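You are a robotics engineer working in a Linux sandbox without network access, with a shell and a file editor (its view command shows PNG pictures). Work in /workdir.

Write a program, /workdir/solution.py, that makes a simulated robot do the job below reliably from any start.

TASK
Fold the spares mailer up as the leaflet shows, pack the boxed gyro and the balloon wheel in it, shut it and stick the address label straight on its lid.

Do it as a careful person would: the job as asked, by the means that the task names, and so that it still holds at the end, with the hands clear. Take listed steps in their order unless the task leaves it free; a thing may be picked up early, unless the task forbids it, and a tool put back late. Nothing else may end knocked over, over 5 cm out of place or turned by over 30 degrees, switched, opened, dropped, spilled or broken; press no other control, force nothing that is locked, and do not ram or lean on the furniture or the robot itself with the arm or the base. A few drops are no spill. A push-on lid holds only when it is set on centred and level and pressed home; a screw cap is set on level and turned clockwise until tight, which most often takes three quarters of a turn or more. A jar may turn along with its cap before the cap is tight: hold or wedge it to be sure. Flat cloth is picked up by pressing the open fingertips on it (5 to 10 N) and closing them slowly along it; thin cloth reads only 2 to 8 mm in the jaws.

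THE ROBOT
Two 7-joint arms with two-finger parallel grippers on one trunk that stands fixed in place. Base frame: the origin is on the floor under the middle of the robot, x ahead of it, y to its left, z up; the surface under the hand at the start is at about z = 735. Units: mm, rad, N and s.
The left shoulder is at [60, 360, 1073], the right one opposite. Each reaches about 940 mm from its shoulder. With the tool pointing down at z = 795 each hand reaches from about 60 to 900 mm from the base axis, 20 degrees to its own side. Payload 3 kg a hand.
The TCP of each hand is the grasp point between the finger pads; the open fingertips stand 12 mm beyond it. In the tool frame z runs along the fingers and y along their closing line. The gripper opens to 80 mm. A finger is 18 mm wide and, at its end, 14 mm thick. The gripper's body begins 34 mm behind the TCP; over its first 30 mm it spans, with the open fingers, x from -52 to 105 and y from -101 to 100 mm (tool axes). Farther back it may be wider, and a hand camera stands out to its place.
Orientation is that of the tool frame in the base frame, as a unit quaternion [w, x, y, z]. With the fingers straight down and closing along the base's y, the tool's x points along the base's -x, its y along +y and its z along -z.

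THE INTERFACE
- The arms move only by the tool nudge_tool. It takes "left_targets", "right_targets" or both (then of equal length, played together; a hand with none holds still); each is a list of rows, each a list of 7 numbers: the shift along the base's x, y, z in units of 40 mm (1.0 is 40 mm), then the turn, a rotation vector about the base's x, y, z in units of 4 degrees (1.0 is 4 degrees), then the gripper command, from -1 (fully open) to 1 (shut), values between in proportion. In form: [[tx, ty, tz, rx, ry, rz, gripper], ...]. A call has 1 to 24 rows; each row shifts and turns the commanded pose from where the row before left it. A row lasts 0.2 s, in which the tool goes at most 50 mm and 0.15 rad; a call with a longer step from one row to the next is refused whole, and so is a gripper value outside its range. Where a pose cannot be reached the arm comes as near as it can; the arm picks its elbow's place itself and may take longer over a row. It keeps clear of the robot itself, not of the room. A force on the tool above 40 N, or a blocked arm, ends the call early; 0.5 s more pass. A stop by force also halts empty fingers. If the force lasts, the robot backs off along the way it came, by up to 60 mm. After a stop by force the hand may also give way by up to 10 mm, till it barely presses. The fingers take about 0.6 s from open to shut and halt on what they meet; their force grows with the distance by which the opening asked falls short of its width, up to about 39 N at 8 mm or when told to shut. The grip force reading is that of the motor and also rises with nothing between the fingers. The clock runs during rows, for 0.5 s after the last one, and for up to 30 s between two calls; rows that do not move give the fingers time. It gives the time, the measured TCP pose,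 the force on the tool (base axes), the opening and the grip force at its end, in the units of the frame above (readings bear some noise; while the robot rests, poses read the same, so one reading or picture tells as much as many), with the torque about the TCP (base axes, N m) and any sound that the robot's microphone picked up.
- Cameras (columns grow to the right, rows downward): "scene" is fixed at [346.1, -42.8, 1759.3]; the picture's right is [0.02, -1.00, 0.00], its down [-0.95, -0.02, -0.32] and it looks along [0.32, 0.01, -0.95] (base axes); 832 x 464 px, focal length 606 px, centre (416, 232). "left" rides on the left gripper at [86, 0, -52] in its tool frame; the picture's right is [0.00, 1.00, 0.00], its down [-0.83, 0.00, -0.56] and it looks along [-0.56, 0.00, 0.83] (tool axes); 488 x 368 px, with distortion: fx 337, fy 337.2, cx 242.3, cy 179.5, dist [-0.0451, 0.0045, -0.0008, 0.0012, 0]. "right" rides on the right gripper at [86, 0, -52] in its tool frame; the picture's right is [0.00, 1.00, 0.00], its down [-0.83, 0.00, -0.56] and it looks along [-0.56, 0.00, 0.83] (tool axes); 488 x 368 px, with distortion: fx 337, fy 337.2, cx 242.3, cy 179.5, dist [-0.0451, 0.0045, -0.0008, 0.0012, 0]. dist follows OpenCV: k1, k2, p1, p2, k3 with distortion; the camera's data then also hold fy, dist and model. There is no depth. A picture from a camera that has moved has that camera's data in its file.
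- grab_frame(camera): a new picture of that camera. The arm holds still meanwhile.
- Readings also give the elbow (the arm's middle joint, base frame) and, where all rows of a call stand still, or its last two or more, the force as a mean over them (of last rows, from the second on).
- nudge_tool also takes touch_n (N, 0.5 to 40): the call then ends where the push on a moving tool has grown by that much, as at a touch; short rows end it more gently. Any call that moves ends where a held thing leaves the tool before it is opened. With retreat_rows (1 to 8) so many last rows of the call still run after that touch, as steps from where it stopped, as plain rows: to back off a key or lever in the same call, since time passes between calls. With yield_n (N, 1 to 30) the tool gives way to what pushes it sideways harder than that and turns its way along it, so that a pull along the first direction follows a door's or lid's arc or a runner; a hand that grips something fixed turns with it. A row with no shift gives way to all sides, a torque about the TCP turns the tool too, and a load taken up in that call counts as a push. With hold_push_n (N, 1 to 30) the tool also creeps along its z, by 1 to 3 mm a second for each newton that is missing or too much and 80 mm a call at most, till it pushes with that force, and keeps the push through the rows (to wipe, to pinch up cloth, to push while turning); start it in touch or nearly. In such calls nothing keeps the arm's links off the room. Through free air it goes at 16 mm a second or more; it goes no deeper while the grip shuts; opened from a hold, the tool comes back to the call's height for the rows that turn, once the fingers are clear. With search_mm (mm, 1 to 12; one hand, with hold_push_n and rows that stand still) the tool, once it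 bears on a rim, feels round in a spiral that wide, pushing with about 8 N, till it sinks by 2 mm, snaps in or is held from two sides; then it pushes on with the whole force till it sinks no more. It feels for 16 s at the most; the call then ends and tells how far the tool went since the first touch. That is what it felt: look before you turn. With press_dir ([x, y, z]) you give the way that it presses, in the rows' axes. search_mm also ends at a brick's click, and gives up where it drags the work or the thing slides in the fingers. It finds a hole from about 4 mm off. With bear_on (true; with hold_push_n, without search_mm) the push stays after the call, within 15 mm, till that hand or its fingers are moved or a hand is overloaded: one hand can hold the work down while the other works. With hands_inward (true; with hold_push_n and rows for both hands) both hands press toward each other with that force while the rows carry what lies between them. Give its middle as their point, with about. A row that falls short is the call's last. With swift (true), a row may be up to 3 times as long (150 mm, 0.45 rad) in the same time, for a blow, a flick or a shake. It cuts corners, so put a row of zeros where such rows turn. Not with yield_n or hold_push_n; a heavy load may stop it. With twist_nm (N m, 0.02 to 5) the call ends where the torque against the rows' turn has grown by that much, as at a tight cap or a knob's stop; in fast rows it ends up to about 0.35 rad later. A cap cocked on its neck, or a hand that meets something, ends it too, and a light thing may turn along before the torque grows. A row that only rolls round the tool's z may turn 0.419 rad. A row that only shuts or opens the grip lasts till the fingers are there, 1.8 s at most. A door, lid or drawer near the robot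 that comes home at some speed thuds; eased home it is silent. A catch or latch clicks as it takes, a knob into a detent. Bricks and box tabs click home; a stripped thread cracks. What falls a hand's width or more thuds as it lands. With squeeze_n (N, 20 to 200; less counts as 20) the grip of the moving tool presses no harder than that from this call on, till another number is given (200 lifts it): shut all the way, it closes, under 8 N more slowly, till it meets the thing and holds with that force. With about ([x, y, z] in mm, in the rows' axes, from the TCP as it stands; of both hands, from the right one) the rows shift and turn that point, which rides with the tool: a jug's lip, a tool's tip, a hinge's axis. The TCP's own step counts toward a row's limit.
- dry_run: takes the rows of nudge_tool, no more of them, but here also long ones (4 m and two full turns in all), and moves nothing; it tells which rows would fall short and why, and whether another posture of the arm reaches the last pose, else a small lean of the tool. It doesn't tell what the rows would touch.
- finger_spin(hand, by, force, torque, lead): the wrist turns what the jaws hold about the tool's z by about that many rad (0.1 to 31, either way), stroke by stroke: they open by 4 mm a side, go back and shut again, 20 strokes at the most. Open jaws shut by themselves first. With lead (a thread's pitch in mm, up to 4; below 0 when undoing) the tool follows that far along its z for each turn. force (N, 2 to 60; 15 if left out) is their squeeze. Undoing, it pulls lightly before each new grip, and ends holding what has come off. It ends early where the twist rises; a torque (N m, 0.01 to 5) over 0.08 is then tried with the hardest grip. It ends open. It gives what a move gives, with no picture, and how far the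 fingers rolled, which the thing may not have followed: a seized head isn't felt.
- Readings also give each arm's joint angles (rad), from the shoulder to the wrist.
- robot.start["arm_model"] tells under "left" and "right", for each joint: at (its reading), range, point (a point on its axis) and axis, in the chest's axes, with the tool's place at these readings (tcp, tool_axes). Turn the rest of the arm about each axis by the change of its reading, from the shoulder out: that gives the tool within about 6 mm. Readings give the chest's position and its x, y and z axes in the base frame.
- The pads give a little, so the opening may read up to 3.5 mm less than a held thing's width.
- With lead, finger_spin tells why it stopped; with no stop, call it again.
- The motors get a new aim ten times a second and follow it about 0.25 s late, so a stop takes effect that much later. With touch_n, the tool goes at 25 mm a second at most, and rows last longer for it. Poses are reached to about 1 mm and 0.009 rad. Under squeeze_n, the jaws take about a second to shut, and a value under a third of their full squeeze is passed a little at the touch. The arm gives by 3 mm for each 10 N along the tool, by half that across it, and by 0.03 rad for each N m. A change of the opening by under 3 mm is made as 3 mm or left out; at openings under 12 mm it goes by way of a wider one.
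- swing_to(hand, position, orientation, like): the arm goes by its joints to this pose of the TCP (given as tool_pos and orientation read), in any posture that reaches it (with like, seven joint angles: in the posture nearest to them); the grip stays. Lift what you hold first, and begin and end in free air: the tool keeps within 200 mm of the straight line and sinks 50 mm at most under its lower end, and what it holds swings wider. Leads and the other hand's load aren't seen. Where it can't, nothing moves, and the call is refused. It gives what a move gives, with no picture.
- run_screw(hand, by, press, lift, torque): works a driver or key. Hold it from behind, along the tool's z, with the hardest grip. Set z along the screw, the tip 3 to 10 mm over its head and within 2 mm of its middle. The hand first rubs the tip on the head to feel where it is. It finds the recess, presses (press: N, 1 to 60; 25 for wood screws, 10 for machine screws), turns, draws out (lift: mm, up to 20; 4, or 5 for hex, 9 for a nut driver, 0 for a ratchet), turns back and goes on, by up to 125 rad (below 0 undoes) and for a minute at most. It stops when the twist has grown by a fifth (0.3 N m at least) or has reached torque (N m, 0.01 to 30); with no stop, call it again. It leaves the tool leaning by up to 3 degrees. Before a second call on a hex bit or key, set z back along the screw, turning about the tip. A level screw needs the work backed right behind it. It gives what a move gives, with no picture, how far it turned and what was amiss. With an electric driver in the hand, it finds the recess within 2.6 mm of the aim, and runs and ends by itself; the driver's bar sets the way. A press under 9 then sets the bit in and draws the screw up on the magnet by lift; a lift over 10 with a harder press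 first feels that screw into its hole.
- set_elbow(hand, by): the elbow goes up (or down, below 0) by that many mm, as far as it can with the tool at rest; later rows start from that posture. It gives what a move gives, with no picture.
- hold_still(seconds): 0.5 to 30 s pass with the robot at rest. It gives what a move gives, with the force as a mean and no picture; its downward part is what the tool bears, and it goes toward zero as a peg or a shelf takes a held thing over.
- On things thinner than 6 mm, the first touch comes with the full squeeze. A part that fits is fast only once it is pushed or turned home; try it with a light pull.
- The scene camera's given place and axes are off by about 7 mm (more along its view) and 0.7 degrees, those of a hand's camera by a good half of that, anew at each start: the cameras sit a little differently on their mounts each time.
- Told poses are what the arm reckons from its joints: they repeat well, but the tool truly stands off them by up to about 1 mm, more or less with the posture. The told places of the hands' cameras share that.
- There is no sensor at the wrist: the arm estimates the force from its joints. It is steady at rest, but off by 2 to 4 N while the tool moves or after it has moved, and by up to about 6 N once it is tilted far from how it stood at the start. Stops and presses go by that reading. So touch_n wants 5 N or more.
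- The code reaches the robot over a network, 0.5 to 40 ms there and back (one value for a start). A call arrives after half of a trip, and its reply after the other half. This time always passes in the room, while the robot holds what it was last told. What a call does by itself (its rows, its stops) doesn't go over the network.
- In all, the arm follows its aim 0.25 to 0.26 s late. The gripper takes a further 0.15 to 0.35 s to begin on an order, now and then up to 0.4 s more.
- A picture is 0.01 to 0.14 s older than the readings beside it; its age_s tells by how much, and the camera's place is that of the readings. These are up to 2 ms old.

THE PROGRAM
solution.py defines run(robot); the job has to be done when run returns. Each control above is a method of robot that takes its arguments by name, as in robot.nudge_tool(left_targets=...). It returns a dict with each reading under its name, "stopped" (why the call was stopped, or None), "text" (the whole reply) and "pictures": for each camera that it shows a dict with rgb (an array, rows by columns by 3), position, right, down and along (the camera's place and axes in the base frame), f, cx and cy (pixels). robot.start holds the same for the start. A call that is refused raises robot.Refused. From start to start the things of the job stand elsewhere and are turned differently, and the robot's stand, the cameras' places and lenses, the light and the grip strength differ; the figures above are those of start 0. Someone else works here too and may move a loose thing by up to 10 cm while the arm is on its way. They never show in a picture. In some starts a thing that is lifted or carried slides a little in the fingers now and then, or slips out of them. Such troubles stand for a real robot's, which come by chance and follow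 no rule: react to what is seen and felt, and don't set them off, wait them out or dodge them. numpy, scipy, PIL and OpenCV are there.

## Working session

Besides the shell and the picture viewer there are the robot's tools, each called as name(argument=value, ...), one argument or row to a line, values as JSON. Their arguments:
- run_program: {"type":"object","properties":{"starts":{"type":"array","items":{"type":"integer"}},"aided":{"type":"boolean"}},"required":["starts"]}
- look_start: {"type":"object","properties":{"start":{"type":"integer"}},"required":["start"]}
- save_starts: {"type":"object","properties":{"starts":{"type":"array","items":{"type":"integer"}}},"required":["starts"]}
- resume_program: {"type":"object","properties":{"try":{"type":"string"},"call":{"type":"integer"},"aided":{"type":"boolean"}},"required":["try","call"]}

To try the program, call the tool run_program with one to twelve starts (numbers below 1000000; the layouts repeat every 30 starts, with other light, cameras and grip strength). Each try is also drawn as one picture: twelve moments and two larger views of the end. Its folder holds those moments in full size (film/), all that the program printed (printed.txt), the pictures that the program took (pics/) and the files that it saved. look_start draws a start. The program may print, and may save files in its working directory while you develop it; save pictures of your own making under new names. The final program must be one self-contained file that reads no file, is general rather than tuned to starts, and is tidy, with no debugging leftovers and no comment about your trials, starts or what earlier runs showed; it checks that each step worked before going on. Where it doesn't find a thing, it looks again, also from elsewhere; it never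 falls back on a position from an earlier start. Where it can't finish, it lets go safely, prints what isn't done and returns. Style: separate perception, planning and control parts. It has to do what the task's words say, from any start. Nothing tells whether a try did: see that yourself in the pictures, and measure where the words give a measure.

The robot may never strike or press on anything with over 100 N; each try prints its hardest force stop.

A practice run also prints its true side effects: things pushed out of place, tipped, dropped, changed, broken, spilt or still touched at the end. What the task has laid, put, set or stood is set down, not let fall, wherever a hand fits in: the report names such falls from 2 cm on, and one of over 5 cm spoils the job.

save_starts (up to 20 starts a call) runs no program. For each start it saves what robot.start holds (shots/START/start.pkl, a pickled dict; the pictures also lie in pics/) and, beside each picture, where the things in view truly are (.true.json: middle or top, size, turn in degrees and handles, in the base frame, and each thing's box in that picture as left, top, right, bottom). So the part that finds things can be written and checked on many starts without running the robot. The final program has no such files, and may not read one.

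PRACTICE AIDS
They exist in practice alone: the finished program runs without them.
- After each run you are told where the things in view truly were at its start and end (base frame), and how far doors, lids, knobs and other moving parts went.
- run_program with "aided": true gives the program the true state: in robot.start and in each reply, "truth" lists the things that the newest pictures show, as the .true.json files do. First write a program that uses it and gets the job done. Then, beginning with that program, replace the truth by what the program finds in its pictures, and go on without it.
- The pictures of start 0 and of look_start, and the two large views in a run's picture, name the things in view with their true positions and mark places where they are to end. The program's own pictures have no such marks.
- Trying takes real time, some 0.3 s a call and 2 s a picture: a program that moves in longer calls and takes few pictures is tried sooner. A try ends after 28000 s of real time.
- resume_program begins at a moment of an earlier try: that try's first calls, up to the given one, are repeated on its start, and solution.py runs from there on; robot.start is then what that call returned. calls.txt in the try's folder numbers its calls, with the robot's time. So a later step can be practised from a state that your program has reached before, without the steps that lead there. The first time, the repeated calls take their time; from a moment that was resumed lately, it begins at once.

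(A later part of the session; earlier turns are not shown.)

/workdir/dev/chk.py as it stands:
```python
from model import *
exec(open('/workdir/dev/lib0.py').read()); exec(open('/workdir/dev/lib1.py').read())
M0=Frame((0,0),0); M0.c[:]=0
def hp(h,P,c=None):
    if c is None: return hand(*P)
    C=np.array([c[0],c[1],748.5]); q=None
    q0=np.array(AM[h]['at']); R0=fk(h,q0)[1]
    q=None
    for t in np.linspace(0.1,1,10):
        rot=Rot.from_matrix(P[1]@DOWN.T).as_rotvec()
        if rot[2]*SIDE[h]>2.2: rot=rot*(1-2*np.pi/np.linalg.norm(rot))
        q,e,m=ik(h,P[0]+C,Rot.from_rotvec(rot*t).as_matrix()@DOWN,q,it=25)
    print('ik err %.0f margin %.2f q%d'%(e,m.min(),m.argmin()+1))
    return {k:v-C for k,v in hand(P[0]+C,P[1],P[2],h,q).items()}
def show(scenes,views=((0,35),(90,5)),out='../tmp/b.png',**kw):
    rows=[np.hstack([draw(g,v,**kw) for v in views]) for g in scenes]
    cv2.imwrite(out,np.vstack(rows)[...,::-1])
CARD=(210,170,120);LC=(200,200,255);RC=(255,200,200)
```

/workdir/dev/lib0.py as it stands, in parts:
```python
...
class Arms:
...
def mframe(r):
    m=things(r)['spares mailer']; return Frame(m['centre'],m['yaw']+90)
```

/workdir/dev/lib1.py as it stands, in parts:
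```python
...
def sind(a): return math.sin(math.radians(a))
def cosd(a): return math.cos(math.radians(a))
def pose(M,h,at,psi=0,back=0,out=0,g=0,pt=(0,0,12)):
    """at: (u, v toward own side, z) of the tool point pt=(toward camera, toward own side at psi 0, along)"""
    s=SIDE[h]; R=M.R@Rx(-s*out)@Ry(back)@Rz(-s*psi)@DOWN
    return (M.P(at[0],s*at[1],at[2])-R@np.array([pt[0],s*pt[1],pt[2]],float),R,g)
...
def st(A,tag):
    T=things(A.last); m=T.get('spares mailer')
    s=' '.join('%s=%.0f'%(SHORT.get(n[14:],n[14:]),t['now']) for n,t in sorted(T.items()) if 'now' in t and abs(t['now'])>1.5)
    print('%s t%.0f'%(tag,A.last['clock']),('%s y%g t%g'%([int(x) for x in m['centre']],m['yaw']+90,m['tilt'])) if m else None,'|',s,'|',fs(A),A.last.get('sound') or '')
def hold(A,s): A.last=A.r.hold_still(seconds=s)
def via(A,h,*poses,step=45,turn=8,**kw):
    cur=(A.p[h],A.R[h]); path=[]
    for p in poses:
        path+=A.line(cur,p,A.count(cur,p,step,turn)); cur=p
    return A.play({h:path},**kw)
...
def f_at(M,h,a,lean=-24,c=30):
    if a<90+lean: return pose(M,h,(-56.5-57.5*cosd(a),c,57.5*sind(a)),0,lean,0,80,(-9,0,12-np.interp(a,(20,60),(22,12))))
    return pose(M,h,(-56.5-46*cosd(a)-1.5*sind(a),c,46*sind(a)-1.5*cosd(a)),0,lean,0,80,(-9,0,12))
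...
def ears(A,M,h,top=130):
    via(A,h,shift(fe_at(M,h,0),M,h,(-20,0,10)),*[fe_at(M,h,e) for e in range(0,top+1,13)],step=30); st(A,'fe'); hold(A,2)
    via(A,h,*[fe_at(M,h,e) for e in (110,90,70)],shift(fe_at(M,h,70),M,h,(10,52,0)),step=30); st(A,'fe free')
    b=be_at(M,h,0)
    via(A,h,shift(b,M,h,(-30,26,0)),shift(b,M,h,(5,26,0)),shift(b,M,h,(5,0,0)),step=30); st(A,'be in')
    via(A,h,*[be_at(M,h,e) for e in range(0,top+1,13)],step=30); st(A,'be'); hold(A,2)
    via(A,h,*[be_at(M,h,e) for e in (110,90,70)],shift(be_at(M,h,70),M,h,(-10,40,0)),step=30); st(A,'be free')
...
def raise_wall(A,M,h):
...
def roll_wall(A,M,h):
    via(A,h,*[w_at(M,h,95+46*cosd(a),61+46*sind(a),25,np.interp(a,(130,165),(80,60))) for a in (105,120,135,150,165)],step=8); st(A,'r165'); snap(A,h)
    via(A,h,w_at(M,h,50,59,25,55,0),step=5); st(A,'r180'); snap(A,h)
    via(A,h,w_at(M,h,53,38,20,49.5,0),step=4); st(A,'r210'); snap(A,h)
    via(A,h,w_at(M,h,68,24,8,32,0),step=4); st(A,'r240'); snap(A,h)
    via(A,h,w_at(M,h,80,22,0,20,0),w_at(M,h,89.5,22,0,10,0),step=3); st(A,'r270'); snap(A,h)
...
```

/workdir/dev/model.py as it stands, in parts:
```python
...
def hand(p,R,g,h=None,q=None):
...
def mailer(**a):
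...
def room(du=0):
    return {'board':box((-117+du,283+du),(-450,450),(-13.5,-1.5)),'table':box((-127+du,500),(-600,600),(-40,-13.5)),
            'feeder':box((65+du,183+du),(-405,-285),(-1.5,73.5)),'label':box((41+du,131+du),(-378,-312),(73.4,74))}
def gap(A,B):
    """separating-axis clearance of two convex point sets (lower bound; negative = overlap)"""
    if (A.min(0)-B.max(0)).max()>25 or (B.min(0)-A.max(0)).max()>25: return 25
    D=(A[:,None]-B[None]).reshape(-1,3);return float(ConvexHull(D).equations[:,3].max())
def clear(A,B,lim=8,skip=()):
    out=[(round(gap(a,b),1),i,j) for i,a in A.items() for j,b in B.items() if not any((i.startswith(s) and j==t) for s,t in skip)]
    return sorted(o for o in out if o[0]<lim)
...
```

```bash
cd /workdir/dev
python3 - <<'E'
from chk import *
import itertools
res=[]
ms={e:{**mailer(B=86,lid=-8,F=87,LFe=70,LBe=e)[0]} for e in (-25,10)}
R_=room(35); R_={'board':R_['board'],'feeder':R_['feeder']*[1,-1,1]}
for psi,fw,out,g in itertools.product((0,25,45,65,90),(0,15,28,40),(0,15,30),(30,80)):
    w=99
    for e,m in ms.items():
        n=np.array([cosd(e),sind(e),0]); d=np.array([-sind(e),cosd(e),0])
        P=pose(M0,'left',(0,0,0),psi,-fw,out,g,(0,-(g/2+7),12))
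        Hh=hand(*P); tip=np.array([59,95,33.])+d*46
        # slide along ear normal until the finger just clears the ear
        for k in range(4,40,2):
            off=tip+n*k
            if min(gap(Hh[f]+off,m['LBe']) for f in ('tip-','fin-'))>0: break
        Hh={a:b+off for a,b in Hh.items()}
        o={k:m[k] for k in ('lid','Lw','B','Lo','Li','F','LFe')}; o.update(R_)
        c=clear(Hh,o,25); 
        if c and c[0][0]<w: w=c[0][0]; why=(e,)+c[0][1:]
    res.append((w,psi,fw,out,g,why))
res.sort(reverse=True)
for r in res[:16]: print(r)
print([r for r in res if r[1]==0][:3])
E
```

```text
(5.6, 90, 0, 30, 80, (-25, 'body', 'Lw'))
(-2.3, 90, 15, 30, 80, (10, 'block', 'Lw'))
(-4.1, 65, 15, 30, 80, (-25, 'body', 'Lw'))
(-4.1, 65, 15, 30, 30, (-25, 'body', 'Lw'))
(-5.1, 90, 28, 30, 80, (10, 'block', 'Lw'))
(-6.6, 65, 28, 30, 80, (-25, 'body', 'Lw'))
(-6.6, 65, 28, 30, 30, (-25, 'body', 'Lw'))
(-7.0, 90, 40, 30, 80, (-25, 'body', 'Lw'))
(-7.4, 65, 0, 30, 80, (-25, 'body', 'Lw'))
(-7.4, 65, 0, 30, 30, (-25, 'body', 'Lw'))
(-7.5, 65, 40, 30, 80, (-25, 'body', 'Lw'))
(-8.9, 90, 15, 30, 30, (10, 'block', 'Lw'))
(-9.2, 65, 40, 30, 30, (-25, 'block', 'Lw'))
(-11.3, 90, 0, 30, 30, (10, 'block', 'Lw'))
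(-13.2, 45, 15, 30, 30, (-25, 'body', 'Lw'))
(-13.6, 90, 0, 15, 80, (-25, 'body', 'Lw'))
[(-17.0, 0, 0, 30, 30, (10, 'body', 'Lw')), (-19.2, 0, 0, 15, 80, (10, 'body', 'Lw')), (-19.7, 0, 0, 15, 30, (10, 'body', 'Lw'))]
```

```bash
cd /workdir; ls; cat dev/lib0.py
```

```text
dev
pics
runs
shots
solution.py
start0
tmp
tools_mont.py
import numpy as np, cv2, math, pickle, json
from scipy.spatial.transform import Rotation as Rot, Slerp
np.set_printoptions(precision=1, suppress=True, linewidth=200)
DOWN = np.array([[-1.,0,0],[0,1,0],[0,0,-1]])
def rv(axis, deg): 
    a=np.array(axis,float); return Rot.from_rotvec(a/np.linalg.norm(a)*math.radians(deg)).as_matrix()
def Rx(d): return rv([1,0,0],d)
def Ry(d): return rv([0,1,0],d)
def Rz(d): return rv([0,0,1],d)
def q2m(q): return Rot.from_quat([q[1],q[2],q[3],q[0]]).as_matrix()
def m2q(m):
    q=Rot.from_matrix(m).as_quat(); return [float(q[3]),float(q[0]),float(q[1]),float(q[2])]
HANDS=('left','right')
class Arms:
    def __init__(s, robot):
        s.r=robot; s.last=robot.start; s.n=0
        s.p={h:np.array(s.last[h+'_tool_pos'],float) for h in HANDS}
        s.R={h:q2m(s.last[h+'_orientation']) for h in HANDS}
        s.g={h:s.last[h+'_gripper_width'] for h in HANDS}
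    def meas(s,h): return np.array(s.last[h+'_tool_pos'],float), q2m(s.last[h+'_orientation'])
    def sync(s,h): s.p[h],s.R[h]=s.meas(h)
    def rows(s,h,poses):
        out=[];p,R=s.p[h],s.R[h]
        for (p2,R2,g) in poses:
            out.append([float(v) for v in np.r_[(p2-p)/40, np.degrees(Rot.from_matrix(R2@R.T).as_rotvec())/4, np.clip(1-g/40,-1,1)]])
            p,R=p2,R2
        return out
    def line(s,a,b,n):
        sl=Slerp([0,1],Rot.from_matrix([a[1],b[1]]))
        return [(a[0]+(b[0]-a[0])*t, sl(t).as_matrix(), b[2]) for t in np.arange(1,n+1)/n]
    def count(s,a,b,step=40,turn=7):
        return max(1,math.ceil(np.linalg.norm(b[0]-a[0])/step), math.ceil(np.degrees(Rot.from_matrix(b[1]@a[1].T).magnitude())/turn))
    def play(s,paths,**kw):
        n=len(next(iter(paths.values())))
        for i in range(0,n,24):
            args={h+'_targets':s.rows(h,paths[h][i:i+24]) for h in paths}
            s.last=s.r.nudge_tool(**args,**kw)
            for h in paths: s.p[h],s.R[h],s.g[h]=paths[h][i:i+24][-1]
            if any(np.linalg.norm(s.meas(h)[0]-s.p[h])>16 for h in paths) and not s.last['stopped']:
                print('SHORT',s.last['text'][:420],[k for k in s.last if not k.startswith(('left','right'))]); s.report('short'); raise RuntimeError('short')
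            if s.last['stopped']:
                print('STOPPED',s.last['stopped'][:90])
                if 'touch_n' not in kw: s.report('stop'); raise RuntimeError('stop')
                for h in paths: s.sync(h)
                break
        return s.last
    def move(s,step=40,turn=7,n=None,left=None,right=None,**kw):
        T={}
        for h,t in (('left',left),('right',right)):
            if t is not None:
                t=list(t)+[None]*(3-len(t))
                T[h]=(s.p[h] if t[0] is None else np.array(t[0],float), s.R[h] if t[1] is None else t[1], s.g[h] if t[2] is None else t[2])
        n=n or max(s.count((s.p[h],s.R[h]),T[h],step,turn) for h in T)
        return s.play({h:s.line((s.p[h],s.R[h]),T[h],n) for h in T},**kw)
    def report(s,tag=''):
        for h in HANDS:
            p,R=s.meas(h)
            print(tag,h,'p',p,'err',p-s.p[h],'aerr %.1f'%np.degrees(Rot.from_matrix(R@s.R[h].T).magnitude()),'F',s.last[h+'_wrist_force'],'w',s.last[h+'_gripper_width'],'q',s.last[h+'_joint angles'])
SHORT={'front wall':'F','back wall':'B','lid':'lid','left front ear':'LFe','right front ear':'RFe','left back ear':'LBe','right back ear':'RBe','left outer wall':'Lo','left wall top':'Lt','left inner wall':'Li','right outer wall':'Ro','right wall top':'Rt','right inner wall':'Ri','left lid wing':'Lw','right lid wing':'Rw'}
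def things(r): return {t['name']:t for t in r.get('truth',[])}
def tr(r,tag=''):
    T=things(r); m=T.get('spares mailer')
    s=' '.join('%s=%.0f'%(SHORT.get(n[14:],n[14:]),t['now']) for n,t in sorted(T.items()) if 'now' in t)
    print(tag,(m['centre'],m['yaw'],m['tilt']) if m else None,'|',s, '|', r.get('sound',''))
class Frame:
    def __init__(s,c,yaw): s.c=np.array([c[0],c[1],748.5]); s.R=Rz(yaw)
    def P(s,*p): return s.c+s.R@np.array(p,float)
def mframe(r):
    m=things(r)['spares mailer']; return Frame(m['centre'],m['yaw']+90)
```

```bash
cd /workdir; cat dev/lib1.py; sed -n '/^def run/,$p' solution.py
```

```text
SIDE={'left':1,'right':-1}
OTHER={'left':'right','right':'left'}
def sind(a): return math.sin(math.radians(a))
def cosd(a): return math.cos(math.radians(a))
def pose(M,h,at,psi=0,back=0,out=0,g=0,pt=(0,0,12)):
    """at: (u, v toward own side, z) of the tool point pt=(toward camera, toward own side at psi 0, along)"""
    s=SIDE[h]; R=M.R@Rx(-s*out)@Ry(back)@Rz(-s*psi)@DOWN
    return (M.P(at[0],s*at[1],at[2])-R@np.array([pt[0],s*pt[1],pt[2]],float),R,g)
def fs(A): return ' '.join('%s F%s e%s'%(h[0],np.round(A.last[h+'_wrist_force']).astype(int).tolist(),np.round(A.meas(h)[0]-A.p[h]).astype(int).tolist()) for h in HANDS)
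def st(A,tag):
    T=things(A.last); m=T.get('spares mailer')
    s=' '.join('%s=%.0f'%(SHORT.get(n[14:],n[14:]),t['now']) for n,t in sorted(T.items()) if 'now' in t and abs(t['now'])>1.5)
    print('%s t%.0f'%(tag,A.last['clock']),('%s y%g t%g'%([int(x) for x in m['centre']],m['yaw']+90,m['tilt'])) if m else None,'|',s,'|',fs(A),A.last.get('sound') or '')
def hold(A,s): A.last=A.r.hold_still(seconds=s)
def via(A,h,*poses,step=45,turn=8,**kw):
    cur=(A.p[h],A.R[h]); path=[]
    for p in poses:
        path+=A.line(cur,p,A.count(cur,p,step,turn)); cur=p
    return A.play({h:path},**kw)
def both(A,L,R,step=45,turn=8,**kw):
    out={h:[] for h in HANDS}; cur={h:(A.p[h],A.R[h]) for h in HANDS}
    for l,r in zip(L,R):
        T={'left':l,'right':r}; n=max(A.count(cur[h],T[h],step,turn) for h in HANDS)
        for h in HANDS: out[h]+=A.line(cur[h],T[h],n); cur[h]=T[h]
    return A.play(out,**kw)
def duo(A,paths,**kw): return both(A,paths['left'],paths['right'],**kw)
def p0(A,M,push=35):
    P=lambda u,z:{h:pose(M,h,(u,190,z),psi=-90) for h in HANDS}
    seq=lambda *a:{h:[p[h] for p in a] for h in HANDS}
    duo(A,seq(P(74,120),P(74,15)))
    duo(A,seq(P(74,-0.4),P(65.6-push,-0.4)),step=6); st(A,'pushed')
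    duo(A,seq(P(70-push,0),P(70-push,100)))
def p1(A,M,back,front,top=103):
    B=lambda z:pose(M,back,(101,60,z),180,25,10,0,(7,-10,12))
    duo(A,{back:[pose(M,back,(90,150,120),60,0,0,0),B(60),B(6)],
           front:[pose(M,front,(-120,120,120),0,-10,0,0),pose(M,front,(-135,75,60),0,-24,0,0),pose(M,front,(-119,75,0),0,-24,0,0,(-9,0,-18))]})
    via(A,back,B(-6),step=2); st(A,'hold')
    def at(a):
        out=np.clip((a-20)/2,0,20)
        if a<66: return pose(M,front,(56.5-170.5*cosd(a),75,170.5*sind(a)),0,-24,out,0,(-9,0,-10))
        return pose(M,front,(56.5-148*cosd(a)-1.5,75,148*sind(a)),0,-24,out,0,(-9,0,12))
    via(A,front,*[at(a) for a in (0,2,4,7,10,14,20)],step=8); st(A,'lift20')
    via(A,front,*[at(a) for a in range(30,81,10)]); st(A,'lift80')
    via(A,front,*[at(a) for a in (90,top)]); st(A,'top'); hold(A,5); st(A,'dwell')
    via(A,front,*[at(a) for a in (90,80,70,60,50,45)]); st(A,'back')
def tipdown(A,M,back,front):
    T=lambda u,z:pose(M,front,(u,40,z),0,-5,0,0)
    duo(A,{back:[pose(M,back,(110,70,40),180,15,10,0),pose(M,back,(150,120,200),180,0,0,0),pose(M,back,(205,160,205),165,0,0,80)],
           front:[pose(M,front,(-100,75,90),0,-15,10,0),T(-115,175),T(-40,175)]})
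    via(A,front,*[T(56.5-150*cosd(a),150*sind(a)+4) for a in (60,50,40,30,20,10,3)],step=20); st(A,'down')
    via(A,front,pose(M,front,(-80,20,50),0,-10,0,80))
def overfold(A,M,back,front,uh=-48,top=140):
    Hd=lambda z:pose(M,front,(uh,0,z),0,-20,0,80,(7,0,12))
    def B(u,z,lean,psi=180,v=99): return pose(M,back,(u,v,z),psi,lean,10,80,(-9,46,12))
    duo(A,{front:[Hd(20),Hd(6)],back:[B(228,170,0,160,105),B(228,40,0,160,105)]})
    via(A,front,Hd(-7),step=2); st(A,'hold')
    def at(a,r=46): return B(56.5+r*cosd(a)+1.5*sind(a),r*sind(a)-1.5*cosd(a),25)
    via(A,back,B(195,35,5,170),B(150,35,18),step=25); st(A,'b150')
    via(A,back,B(100,42,25),at(80),at(90),step=20); st(A,'b90')
    via(A,back,at(100),at(110),at(120),step=6); st(A,'b120')
    for a in range(135,181,7):
        via(A,back,at(a),step=4); st(A,'b%d'%a)
        if np.linalg.norm(A.last[back+'_wrist_force'])>19: break
    hold(A,10); st(A,'dwell')
    via(A,back,at(125),at(110),at(90),B(110,50,20),B(160,80,10),step=20); st(A,'free')
def base_hold(A,M,h,v0=125):
    Hd=lambda z:pose(M,h,(3,v0,z),-12,0,0,80)
    via(A,h,Hd(40),Hd(5)); via(A,h,Hd(-11),step=2.5); st(A,'hold')
def f_at(M,h,a,lean=-24,c=30):
    if a<90+lean: return pose(M,h,(-56.5-57.5*cosd(a),c,57.5*sind(a)),0,lean,0,80,(-9,0,12-np.interp(a,(20,60),(22,12))))
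    return pose(M,h,(-56.5-46*cosd(a)-1.5*sind(a),c,46*sind(a)-1.5*cosd(a)),0,lean,0,80,(-9,0,12))
def fold_f(A,M,h,top=140):
    via(A,h,pose(M,h,(-140,30,40),0,-24,0,80),pose(M,h,(-119,30,0),0,-24,0,80,(-9,0,-18)))
    via(A,h,*[f_at(M,h,a) for a in (0,5,10,20,30,45,60,75,90)],step=8); st(A,'f90')
    via(A,h,*[f_at(M,h,a) for a in (110,125)],step=6); st(A,'f125')
    for a in range(135,181,7):
        via(A,h,f_at(M,h,a),step=4); st(A,'f%d'%a)
        if np.linalg.norm(A.last[h+'_wrist_force'])>19: break
    hold(A,10); st(A,'dwell')
    via(A,h,*[f_at(M,h,a) for a in (120,100,80)],pose(M,h,(-95,70,45),0,-20,0,80),step=20); st(A,'ffree')
def fe_at(M,h,e,r=40):
    return pose(M,h,(-60+r*sind(e)-1.5*cosd(e),95+r*cosd(e)+1.5*sind(e),30),0,-10,0,80,(np.interp(e,(80,100),(-9,9)),-53,12))
def be_at(M,h,e,r=42):
    return pose(M,h,(60-r*sind(e)+1.5*cosd(e),95+r*cosd(e)+1.5*sind(e),44-e/12),0,np.interp(e,(30,100),(-30,-20)),0,80,(np.interp(e,(80,100),(9,-9)),-53,2))
def shift(P,M,h,d): return (P[0]+M.R@np.array([d[0],SIDE[h]*d[1],d[2]]),P[1],P[2])
def ears(A,M,h,top=130):
    via(A,h,shift(fe_at(M,h,0),M,h,(-20,0,10)),*[fe_at(M,h,e) for e in range(0,top+1,13)],step=30); st(A,'fe'); hold(A,2)
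    via(A,h,*[fe_at(M,h,e) for e in (110,90,70)],shift(fe_at(M,h,70),M,h,(10,52,0)),step=30); st(A,'fe free')
    b=be_at(M,h,0)
    via(A,h,shift(b,M,h,(-30,26,0)),shift(b,M,h,(5,26,0)),shift(b,M,h,(5,0,0)),step=30); st(A,'be in')
    via(A,h,*[be_at(M,h,e) for e in range(0,top+1,13)],step=30); st(A,'be'); hold(A,2)
    via(A,h,*[be_at(M,h,e) for e in (110,90,70)],shift(be_at(M,h,70),M,h,(-10,40,0)),step=30); st(A,'be free')
def swap1(A,M,back,front):
    duo(A,{back:[pose(M,back,(175,160,260),180,0,0,80),pose(M,back,(100,170,250),90,0,0,80),pose(M,back,(-5,150,220),-12,0,0,80),pose(M,back,(0,130,120),-12,0,0,80)],
           front:[pose(M,front,(-45,10,30),0,-20,0,80),pose(M,front,(-100,40,50),0,-24,0,40),pose(M,front,(-140,55,50),0,-24,0,40),pose(M,front,(-140,55,40),0,-24,0,40)]})
def w_at(M,h,v,z,out,g,off=13,u=0): return pose(M,h,(u,v,z),0,0,out,g,(0,-(g/2+off),12))
def snap(A,h):
    A.r.grab_frame(camera=h)
def raise_wall(A,M,h):
    via(A,h,w_at(M,h,160,70,0,0),w_at(M,h,227,60,0,0),w_at(M,h,227,4,0,0))
    via(A,h,w_at(M,h,227,-2.5,0,0),w_at(M,h,217,-2.5,0,0),step=3); st(A,'edge')
    W=lambda v,z,l,g=0:w_at(M,h,v,z,l,g)
    via(A,h,W(216.5,3,0),W(215,10,8),W(212.5,19,16),step=5); st(A,'w19')
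    via(A,h,W(207,29,22),W(200,36,25),step=5); st(A,'w36')
    via(A,h,W(178,38,25),step=5); st(A,'w38')
    via(A,h,W(170,52,25),step=5); st(A,'w52')
    via(A,h,W(158,70,25),step=8); st(A,'w70'); snap(A,h)
    via(A,h,W(140,86,25),step=8); st(A,'w86')
    via(A,h,W(120,97,25),step=8); st(A,'w97')
    via(A,h,W(120,97,25,80),W(97,103,25,80),step=8); st(A,'w90')
def roll_wall(A,M,h):
    via(A,h,*[w_at(M,h,95+46*cosd(a),61+46*sind(a),25,np.interp(a,(130,165),(80,60))) for a in (105,120,135,150,165)],step=8); st(A,'r165'); snap(A,h)
    via(A,h,w_at(M,h,50,59,25,55,0),step=5); st(A,'r180'); snap(A,h)
    via(A,h,w_at(M,h,53,38,20,49.5,0),step=4); st(A,'r210'); snap(A,h)
    via(A,h,w_at(M,h,68,24,8,32,0),step=4); st(A,'r240'); snap(A,h)
    via(A,h,w_at(M,h,80,22,0,20,0),w_at(M,h,89.5,22,0,10,0),step=3); st(A,'r270'); snap(A,h)
def ang(A,n):
    t=things(A.last).get('spares mailer '+n); return t and t['now']
def run(robot):
    A=Arms(robot); M=mframe(robot.start)
    back='right'; front='left'
    try:
        overfold(A,M,back,front); M=mframe(A.last)
        swap1(A,M,back,front); st(A,'swap')
        base_hold(A,M,back); fold_f(A,M,front); M=mframe(A.last); robot.grab_frame(camera='scene')
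        ears(A,M,front)
    except RuntimeError as e: st(A,'ERR')
```

```bash
cd /workdir; cat dev/model.py dev/chk.py; cat dev/cam.py; cat dev/mont.py
```

```text
import numpy as np, cv2, pickle, math
from scipy.spatial import ConvexHull, cKDTree
from scipy.spatial.transform import Rotation as Rot
from lib0 import Rx,Ry,Rz,DOWN,rv
AM=pickle.load(open('/workdir/shots/0/start.pkl','rb'))['arm_model']
CH=np.array([0,0,1073.])
def fk(h,q):
    m=AM[h];R=np.eye(3);t=np.zeros(3);ax=[];pt=[]
    for i in range(7):
        a=np.array(m['axis'][i]);a=a/np.linalg.norm(a);p=np.array(m['point'][i])
        ax.append(R@a);pt.append(R@p+t+CH)
        Q=Rot.from_rotvec(a*(q[i]-m['at'][i])).as_matrix()
        t=R@(p-Q@p)+t;R=R@Q
    return R@np.array(m['tcp'])+t+CH,R@np.array(m['tool_axes']).T,np.array(ax),np.array(pt)
def ik(h,p,R,q=None,it=60):
    m=AM[h];lo,hi=np.array(m['range']).T;q=np.array(m['at'] if q is None else q,float)
    for k in range(it):
        P,Q,ax,pt=fk(h,q)
        e=np.r_[(p-P)/300,Rot.from_matrix(R@Q.T).as_rotvec()]
        J=np.r_[np.cross(ax,P-pt).T/300,ax.T]
        Ji=J.T@np.linalg.inv(J@J.T+1e-3*np.eye(6))
        g=-0.1*np.array([0,0,1,0,0,0,0])*q+0.3*(np.maximum(0,lo+0.3-q)-np.maximum(0,q-hi+0.3))
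        d=Ji@e+(np.eye(7)-Ji@J)@g*(k<it-8)
        q=np.clip(q+d*min(1,0.3/(np.abs(d).max()+1e-9)),lo,hi)
    P,Q,ax,pt=fk(h,q)
    return q,np.linalg.norm(p-P)+300*Rot.from_matrix(R@Q.T).magnitude(),np.minimum(q-lo,hi-q)
def box(x,y,z): return np.array([[a,b,c] for a in x for b in y for c in z],float)
def cyl(a,b,r,n=12):
    a,b=np.array(a,float),np.array(b,float);d=(b-a)/np.linalg.norm(b-a);e=np.cross(d,[0.3,0.5,0.8]);e/=np.linalg.norm(e);f=np.cross(d,e)
    return np.array([c+r*(e*math.cos(t)+f*math.sin(t)) for c in (a,b) for t in np.arange(n)*2*math.pi/n])
def hand_parts(g):
    P={}
    for s,n in ((1,'+'),(-1,'-')):
        o=g/2
        P['tip'+n]=box((-9,9),(s*o,s*(o+14)),(-6,12))
        P['fin'+n]=np.r_[box((-9,9),(s*(o+9),s*(o+14)),(-6,)),box((-11,11),(s*(o+10),s*(o+26)),(-23,-34))]
    P['body']=np.r_[box((-19,19),(-95,95),(-34,)),box((-23,23),(-101,101),(-46,-100)),box((-31,31),(-35,35),(-75,-100)),box((-20,20),(-92,92),(-112,))]
    P['block']=box((-52,-28),(-18,18),(-83,-45))
    P['cam']=np.array([[x,y,z] for x,z in ((94,-47),(111,-68),(92,-81),(73,-61)) for y in (-14,14)],float)
    P['brk']=cyl((25,0,-94),(85,0,-70),5,6)
    P['l7']=cyl((0,0,-100),(0,0,-200),45)
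    P['grip']=box((-25,25),(30,92),(-160,-112))
    P['cable']=box((-8,8),(-100,-40),(-128,-100))
    return P
def hand(p,R,g,h=None,q=None):
    P={k:v@R.T+p for k,v in hand_parts(g).items()}
    if h is not None:
        _,_,ax,pt=fk(h,q)
        w=pt[5];top=p-R[:,2]*210
        P['l6']=cyl(p-R[:,2]*200,p-R[:,2]*262,48)
        P['wrist']=cyl(w-ax[5]*50,w+ax[5]*50,52)
        d=(pt[4]-pt[3]);P['fore']=cyl(w,pt[3],55)
    return P
def extr(poly): return np.array([[u,v,z] for u,v in poly for z in (-1.5,1.5)],float)
def mir(poly): return poly+[(u,-v) for u,v in poly[::-1]]
def hinge(pv,ax,a):
    R=rv(ax,a) if abs(a)>1e-9 else np.eye(3);pv=np.array(pv,float);T=np.eye(4);T[:3,:3]=R;T[:3,3]=pv-R@pv;return T
def mailer(**a):
    g=lambda k:a.get(k,0);T={'base':hinge((56.5,0,0),(0,1,0),g('pitch'))@hinge((0,98*np.sign(g('roll')),0),(-1,0,0),g('roll'))};S={'base':mir([(-56.5,98),(56.5,98)])}
    T['F']=T['base']@hinge((-56.5,0,0),(0,1,0),g('F'));S['F']=mir([(-56.5,96),(-114,96)])
    T['B']=T['base']@hinge((56.5,0,0),(0,-1,0),g('B'));S['B']=mir([(56.5,96),(114,96)])
    T['lid']=T['B']@hinge((114,0,0),(0,-1,0),g('lid'));S['lid']=mir([(114,87),(224,87)])
    T['tuck']=T['lid']@hinge((224,0,0),(0,-1,0),g('tuck'));S['tuck']=mir([(224,83),(260,83),(272,77),(278,62)])
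    for s,n in ((1,'L'),(-1,'R')):
        H=lambda v,k:hinge((0,s*v,0),(s,0,0),g(n+k))
        for w,t in (('F',-1),('B',1)):
            T[n+w+'e']=T[w]@H(95,w+'e');S[n+w+'e']=[(t*u,s*v) for u,v in ((59,95),(59,145),(63,149),(97,149),(111,125),(113,95))]
        T[n+'o']=T['base']@H(98,'o');S[n+'o']=[(-58,s*98),(58,s*98),(58,s*156),(-58,s*156)]
        T[n+'t']=T[n+'o']@H(156,'t');S[n+'t']=[(-54,s*156),(54,s*156),(54,s*163),(-54,s*163)]
        T[n+'i']=T[n+'t']@H(163,'i');S[n+'i']=[(-54,s*163),(54,s*163),(51,s*220),(-51,s*220)]
        T[n+'w']=T['lid']@H(87,'w');S[n+'w']=[(u,s*v) for u,v in ((117,87),(120,101),(130,114),(145,127),(164,137),(197,137),(217,87))]
    return {k:extr(S[k])@T[k][:3,:3].T+T[k][:3,3] for k in S},T
def room(du=0):
    return {'board':box((-117+du,283+du),(-450,450),(-13.5,-1.5)),'table':box((-127+du,500),(-600,600),(-40,-13.5)),
            'feeder':box((65+du,183+du),(-405,-285),(-1.5,73.5)),'label':box((41+du,131+du),(-378,-312),(73.4,74))}
def gap(A,B):
    """separating-axis clearance of two convex point sets (lower bound; negative = overlap)"""
    if (A.min(0)-B.max(0)).max()>25 or (B.min(0)-A.max(0)).max()>25: return 25
    D=(A[:,None]-B[None]).reshape(-1,3);return float(ConvexHull(D).equations[:,3].max())
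def clear(A,B,lim=8,skip=()):
    out=[(round(gap(a,b),1),i,j) for i,a in A.items() for j,b in B.items() if not any((i.startswith(s) and j==t) for s,t in skip)]
    return sorted(o for o in out if o[0]<lim)
def draw(groups,view,size=(520,420),scale=1.1,centre=(0,0,70)):
    az,el=view;a,e=math.radians(az),math.radians(el)
    d=np.array([math.cos(a)*math.cos(e),math.sin(a)*math.cos(e),-math.sin(e)]);r=np.array([math.sin(a),-math.cos(a),0]);dn=np.cross(d,r)
    W,H=size;im=np.full((H,W,3),255,np.uint8);Z=np.full((H,W),1e9);ID=np.zeros((H,W),int);k=0
    for P,col in groups:
        for V in P.values():
            k+=1;S=(V-centre)@np.array([r,dn,d]).T*scale+[W/2,H/2,0];hl=ConvexHull(S)
            for tri,eq in zip(hl.simplices,hl.equations):
                if eq[2]>-1e-3: continue
                m=np.zeros((H,W),np.uint8);cv2.fillConvexPoly(m,np.round(S[tri,:2]*8).astype(np.int32),1,8,3);y,x=np.nonzero(m)
                z=np.clip(-(eq[0]*x+eq[1]*y+eq[3])/eq[2],S[tri,2].min(),S[tri,2].max());ok=z<Z[y,x]
                Z[y[ok],x[ok]]=z[ok];ID[y[ok],x[ok]]=k;im[y[ok],x[ok]]=np.array(col)*(0.65-0.3*eq[2]-0.12*eq[1]).clip(0,1)
    im[1:,1:][(ID[1:,1:]!=ID[:-1,1:])|(ID[1:,1:]!=ID[1:,:-1])]=0
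    return im
from model import *
exec(open('/workdir/dev/lib0.py').read()); exec(open('/workdir/dev/lib1.py').read())
M0=Frame((0,0),0); M0.c[:]=0
def hp(h,P,c=None):
    if c is None: return hand(*P)
    C=np.array([c[0],c[1],748.5]); q=None
    q0=np.array(AM[h]['at']); R0=fk(h,q0)[1]
    q=None
    for t in np.linspace(0.1,1,10):
        rot=Rot.from_matrix(P[1]@DOWN.T).as_rotvec()
        if rot[2]*SIDE[h]>2.2: rot=rot*(1-2*np.pi/np.linalg.norm(rot))
        q,e,m=ik(h,P[0]+C,Rot.from_rotvec(rot*t).as_matrix()@DOWN,q,it=25)
    print('ik err %.0f margin %.2f q%d'%(e,m.min(),m.argmin()+1))
    return {k:v-C for k,v in hand(P[0]+C,P[1],P[2],h,q).items()}
def show(scenes,views=((0,35),(90,5)),out='../tmp/b.png',**kw):
    rows=[np.hstack([draw(g,v,**kw) for v in views]) for g in scenes]
    cv2.imwrite(out,np.vstack(rows)[...,::-1])
CARD=(210,170,120);LC=(200,200,255);RC=(255,200,200)
import numpy as np, cv2
def project(c,P):
    d=np.asarray(P,float)-c['position']
    z=d@c['along'];x=d@c['right']/z;y=d@c['down']/z
    if c.get('dist') is not None:
        k1,k2,p1,p2,k3=c['dist'];r2=np.minimum(x*x+y*y,2.5);k=1+k1*r2+k2*r2**2+k3*r2**3
        x,y=x*k+2*p1*x*y+p2*(r2+2*x*x),y*k+p1*(r2+2*y*y)+2*p2*x*y
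    u=np.stack([c['cx']+c['f']*x,c['cy']+c.get('fy',c['f'])*y],-1)
    u[z<1]=-1e4
    return u
def rectify(c,x0,x1,y0,y1,z,s):
    X,Y=np.meshgrid(np.arange(x1,x0,-1/s),np.arange(y1,y0,-1/s),indexing='ij')
    u=project(c,np.stack([X,Y,X*0+z],-1)).astype(np.float32)
    return cv2.remap(c['rgb'],u[...,0],u[...,1],cv2.INTER_CUBIC)
import sys,cv2,numpy as np
# usage: mont.py out cols scale files...
out,cols,sc=sys.argv[1],int(sys.argv[2]),float(sys.argv[3])
ims=[]
for f in sys.argv[4:]:
    im=cv2.imread(f); im=cv2.resize(im,None,fx=sc,fy=sc,interpolation=cv2.INTER_CUBIC if sc>1 else cv2.INTER_AREA)
    cv2.putText(im,f.split('/')[-1][:-4],(5,18),0,0.6,(0,255,255),2); ims.append(im)
H=max(i.shape[0] for i in ims);W=max(i.shape[1] for i in ims)
ims=[np.pad(i,((0,H-i.shape[0]),(0,W-i.shape[1]),(0,0))) for i in ims]
while len(ims)%cols: ims.append(ims[0]*0)
cv2.imwrite(out,np.vstack([np.hstack(ims[i:i+cols]) for i in range(0,len(ims),cols)]))
```

```bash
cd /workdir; ls runs | tail -12; ls runs/031_start0; ls runs/031_start0/*/ | head -40; ls tmp start0/pics; cat runs/031_start0/printed.txt | tail -40
```

```text
020_start4
021_start4
022_start4
023_start4
024_start0
025_start0
026_start0
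027_start0
028_start0
029_start0
030_start0
031_start0
calls.txt
film
film.png
pics
printed.txt
solution.py
runs/031_start0/film/:
00_0s.png
01_6s.png
02_19s.png
03_24s.png
04_39s.png
05_45s.png
06_64s.png
07_72s.png
08_83s.png
09_89s.png
10_102s.png
11_106s.png

runs/031_start0/pics/:
057_scene.json
057_scene.png
start0/pics:
000_left.json
000_left.png
000_right.json
000_right.png
000_scene.json
000_scene.png

tmp:
a.png
b.png
m1.png
m2.png
hold t45 [590, -2, 748] y-4 t0 | B=47 | l F[-2, 2, 21] e[0, -1, 9] r F[-1, -1, 0] e[0, 0, 0] 
b150 t46 [590, -2, 748] y-4 t0 | B=55 | l F[-2, 2, 21] e[0, -1, 9] r F[0, 1, 0] e[0, 0, 1] 
b90 t48 [590, -2, 749] y-4 t0 | B=90 | l F[-2, 3, 21] e[0, -1, 9] r F[3, 0, 0] e[1, 0, 1] 
b120 t50 [590, -2, 749] y-4 t0 | B=118 RBe=4 | l F[-2, 2, 22] e[0, -1, 10] r F[3, -1, 3] e[1, 0, 2] 
b135 t51 [590, -2, 748] y-4 t0 | B=129 lid=-9 | l F[-2, 2, 22] e[0, -1, 9] r F[6, 0, 6] e[3, 0, 4] 
b142 t52 [590, -2, 748] y-4 t0 | B=134 lid=-15 | l F[-1, 2, 22] e[0, -1, 9] r F[7, -1, 8] e[4, 0, 5] 
b149 t53 [590, -2, 748] y-4 t0 | B=136 lid=-17 | l F[-1, 2, 22] e[0, -1, 9] r F[8, -2, 15] e[6, 0, 8] 
b156 t54 [590, -2, 748] y-4 t0 | B=138 lid=-20 RBe=-2 | l F[-2, 2, 22] e[0, -1, 9] r F[10, -3, 21] e[8, -1, 12] 
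dwell t64 [590, -2, 748] y-4 t0 | B=139 lid=-22 RBe=-4 | l F[-3, 3, 22] e[0, -1, 9] r F[8, -3, 20] e[7, 0, 12] 
free t67 [590, -2, 748] y-4 t0 | B=79 lid=-9 | l F[-3, 2, 22] e[0, -1, 9] r F[-1, 0, 0] e[0, 0, 1] 
swap t75 [590, -1, 748] y-4 t0 | B=79 lid=-9 | l F[0, -1, 0] e[-1, -1, 0] r F[0, 0, 1] e[1, 1, 2] 
hold t78 [590, -1, 748] y-4 t0 | B=79 | l F[0, 0, 1] e[-1, -1, 0] r F[-10, -5, 26] e[2, 1, 13] 
f90 t83 [594, 0, 748] y-5 t0 | B=79 F=82 | l F[-4, 0, 0] e[-2, -1, 1] r F[-2, -1, 23] e[4, 2, 13] 
f125 t85 [594, 0, 748] y-5 t0 | B=79 F=118 | l F[-4, -1, 4] e[-1, -1, 2] r F[-1, -1, 22] e[4, 2, 13] 
f135 t86 [594, 0, 748] y-5 t0 | B=79 F=129 | l F[-2, 0, 6] e[-1, -2, 2] r F[-1, -1, 22] e[4, 2, 13] 
f142 t87 [594, 0, 748] y-5 t0 | B=79 F=135 | l F[-3, 0, 6] e[-1, -2, 3] r F[-1, -2, 23] e[4, 2, 13] 
f149 t88 [594, 0, 748] y-5 t0 | B=79 F=140 LFe=-9 RFe=-9 | l F[-6, 3, 10] e[-2, -2, 5] r F[-1, -1, 22] e[4, 2, 13] 
f156 t89 [594, 0, 748] y-5 t0 | B=79 F=145 LFe=-21 RFe=-21 | l F[-7, 4, 15] e[-2, -2, 7] r F[0, -1, 22] e[4, 2, 13] 
f163 t90 [594, 0, 748] y-5 t0 | B=79 F=149 LFe=-34 RFe=-34 | l F[-9, 5, 18] e[-2, -2, 9] r F[0, -2, 22] e[4, 2, 13] 
dwell t100 [594, 0, 748] y-5 t0 | B=79 F=155 LFe=-59 RFe=-59 | l F[-2, 2, 11] e[0, -2, 6] r F[0, -2, 22] e[4, 2, 13] 
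ffree t102 [594, 0, 748] y-5 t0 | B=79 F=92 LFe=-32 RFe=-32 | l F[0, 0, 1] e[-1, 0, 0] r F[-2, -3, 23] e[4, 2, 13] 
STOPPED stopped in row 15 (right hand): the force on the tool passed its limit at 40 N (the readin
stop left p [588.7 149.5 791.8] err [ 5.5 24.6 -0.1] aerr 0.8 F [-0.8, 0.3, 1.1] w 79.6 q [0.145, 0.532, 0.183, 2.222, -0.496, 0.244, 0.675]
stop right p [ 590.5 -129.3  762.9] err [ 6.2 -2.4 13.4] aerr 1.1 F [0.2, 0.0, 0.8] w 79.6 q [0.103, 0.653, 0.283, 2.061, -0.382, 0.475, 0.972]
ERR t106 [605, -21, 748] y-7 t0 | F=91 LFe=62 RFe=-32 | l F[-1, 0, 1] e[5, 25, 0] r F[0, 0, 1] e[6, -2, 13] 
```

View /workdir/start0/pics/000_scene.png

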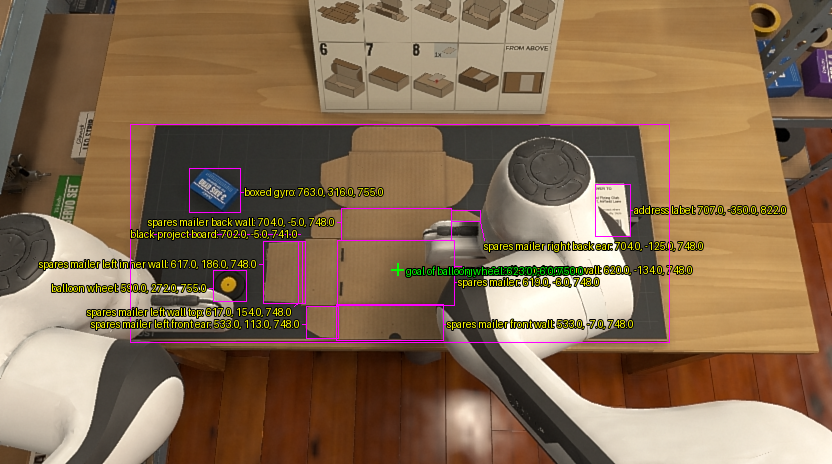

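```bash
cd /workdir; cut -c1-110 runs/031_start0/calls.txt | sed -n '14,70p'
```

```text
14 40.0 s nudge_tool
15 40.0 s grab_frame
16 41.1 s hold_still
17 42.8 s nudge_tool
18 44.7 s nudge_tool
19 46.4 s nudge_tool
20 48.1 s nudge_tool
21 49.8 s nudge_tool
22 51.2 s nudge_tool
23 52.1 s nudge_tool
24 53.0 s nudge_tool
25 54.0 s nudge_tool
26 64.5 s hold_still
27 67.2 s nudge_tool
28 72.5 s nudge_tool
29 74.8 s nudge_tool
30 75.9 s nudge_tool
31 77.9 s nudge_tool
32 79.5 s nudge_tool
33 83.4 s nudge_tool
34 85.1 s nudge_tool
35 86.2 s nudge_tool
36 87.2 s nudge_tool
37 88.1 s nudge_tool
38 89.0 s nudge_tool
39 90.0 s nudge_tool
40 100.5 s hold_still
41 102.4 s nudge_tool
42 102.4 s grab_frame
43 106.0 s nudge_tool
```

```bash
cd /workdir; cat dev/lib0.py dev/lib1.py > solution.py; cat >> solution.py <<'E'
def run(robot):
    A=Arms(robot); M=mframe(robot.start)
    back='right'; front='left'; h=front
    try:
        via(A,h,f_at(M,h,135),f_at(M,h,142),f_at(M,h,150),step=4); st(A,'f150'); hold(A,10); st(A,'dwell')
        via(A,h,*[f_at(M,h,a) for a in (120,100,80)],pose(M,h,(-95,70,45),0,-20,0,80),step=20); st(A,'ffree')
        M=mframe(A.last); robot.grab_frame(camera='scene')
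        ears(A,M,front); M=mframe(A.last)
        raise_wall(A,M,front); roll_wall(A,M,front)
        hold(A,1); st(A,'end')
    except RuntimeError as e: st(A,'ERR')
E
```

```text
(no output)
```

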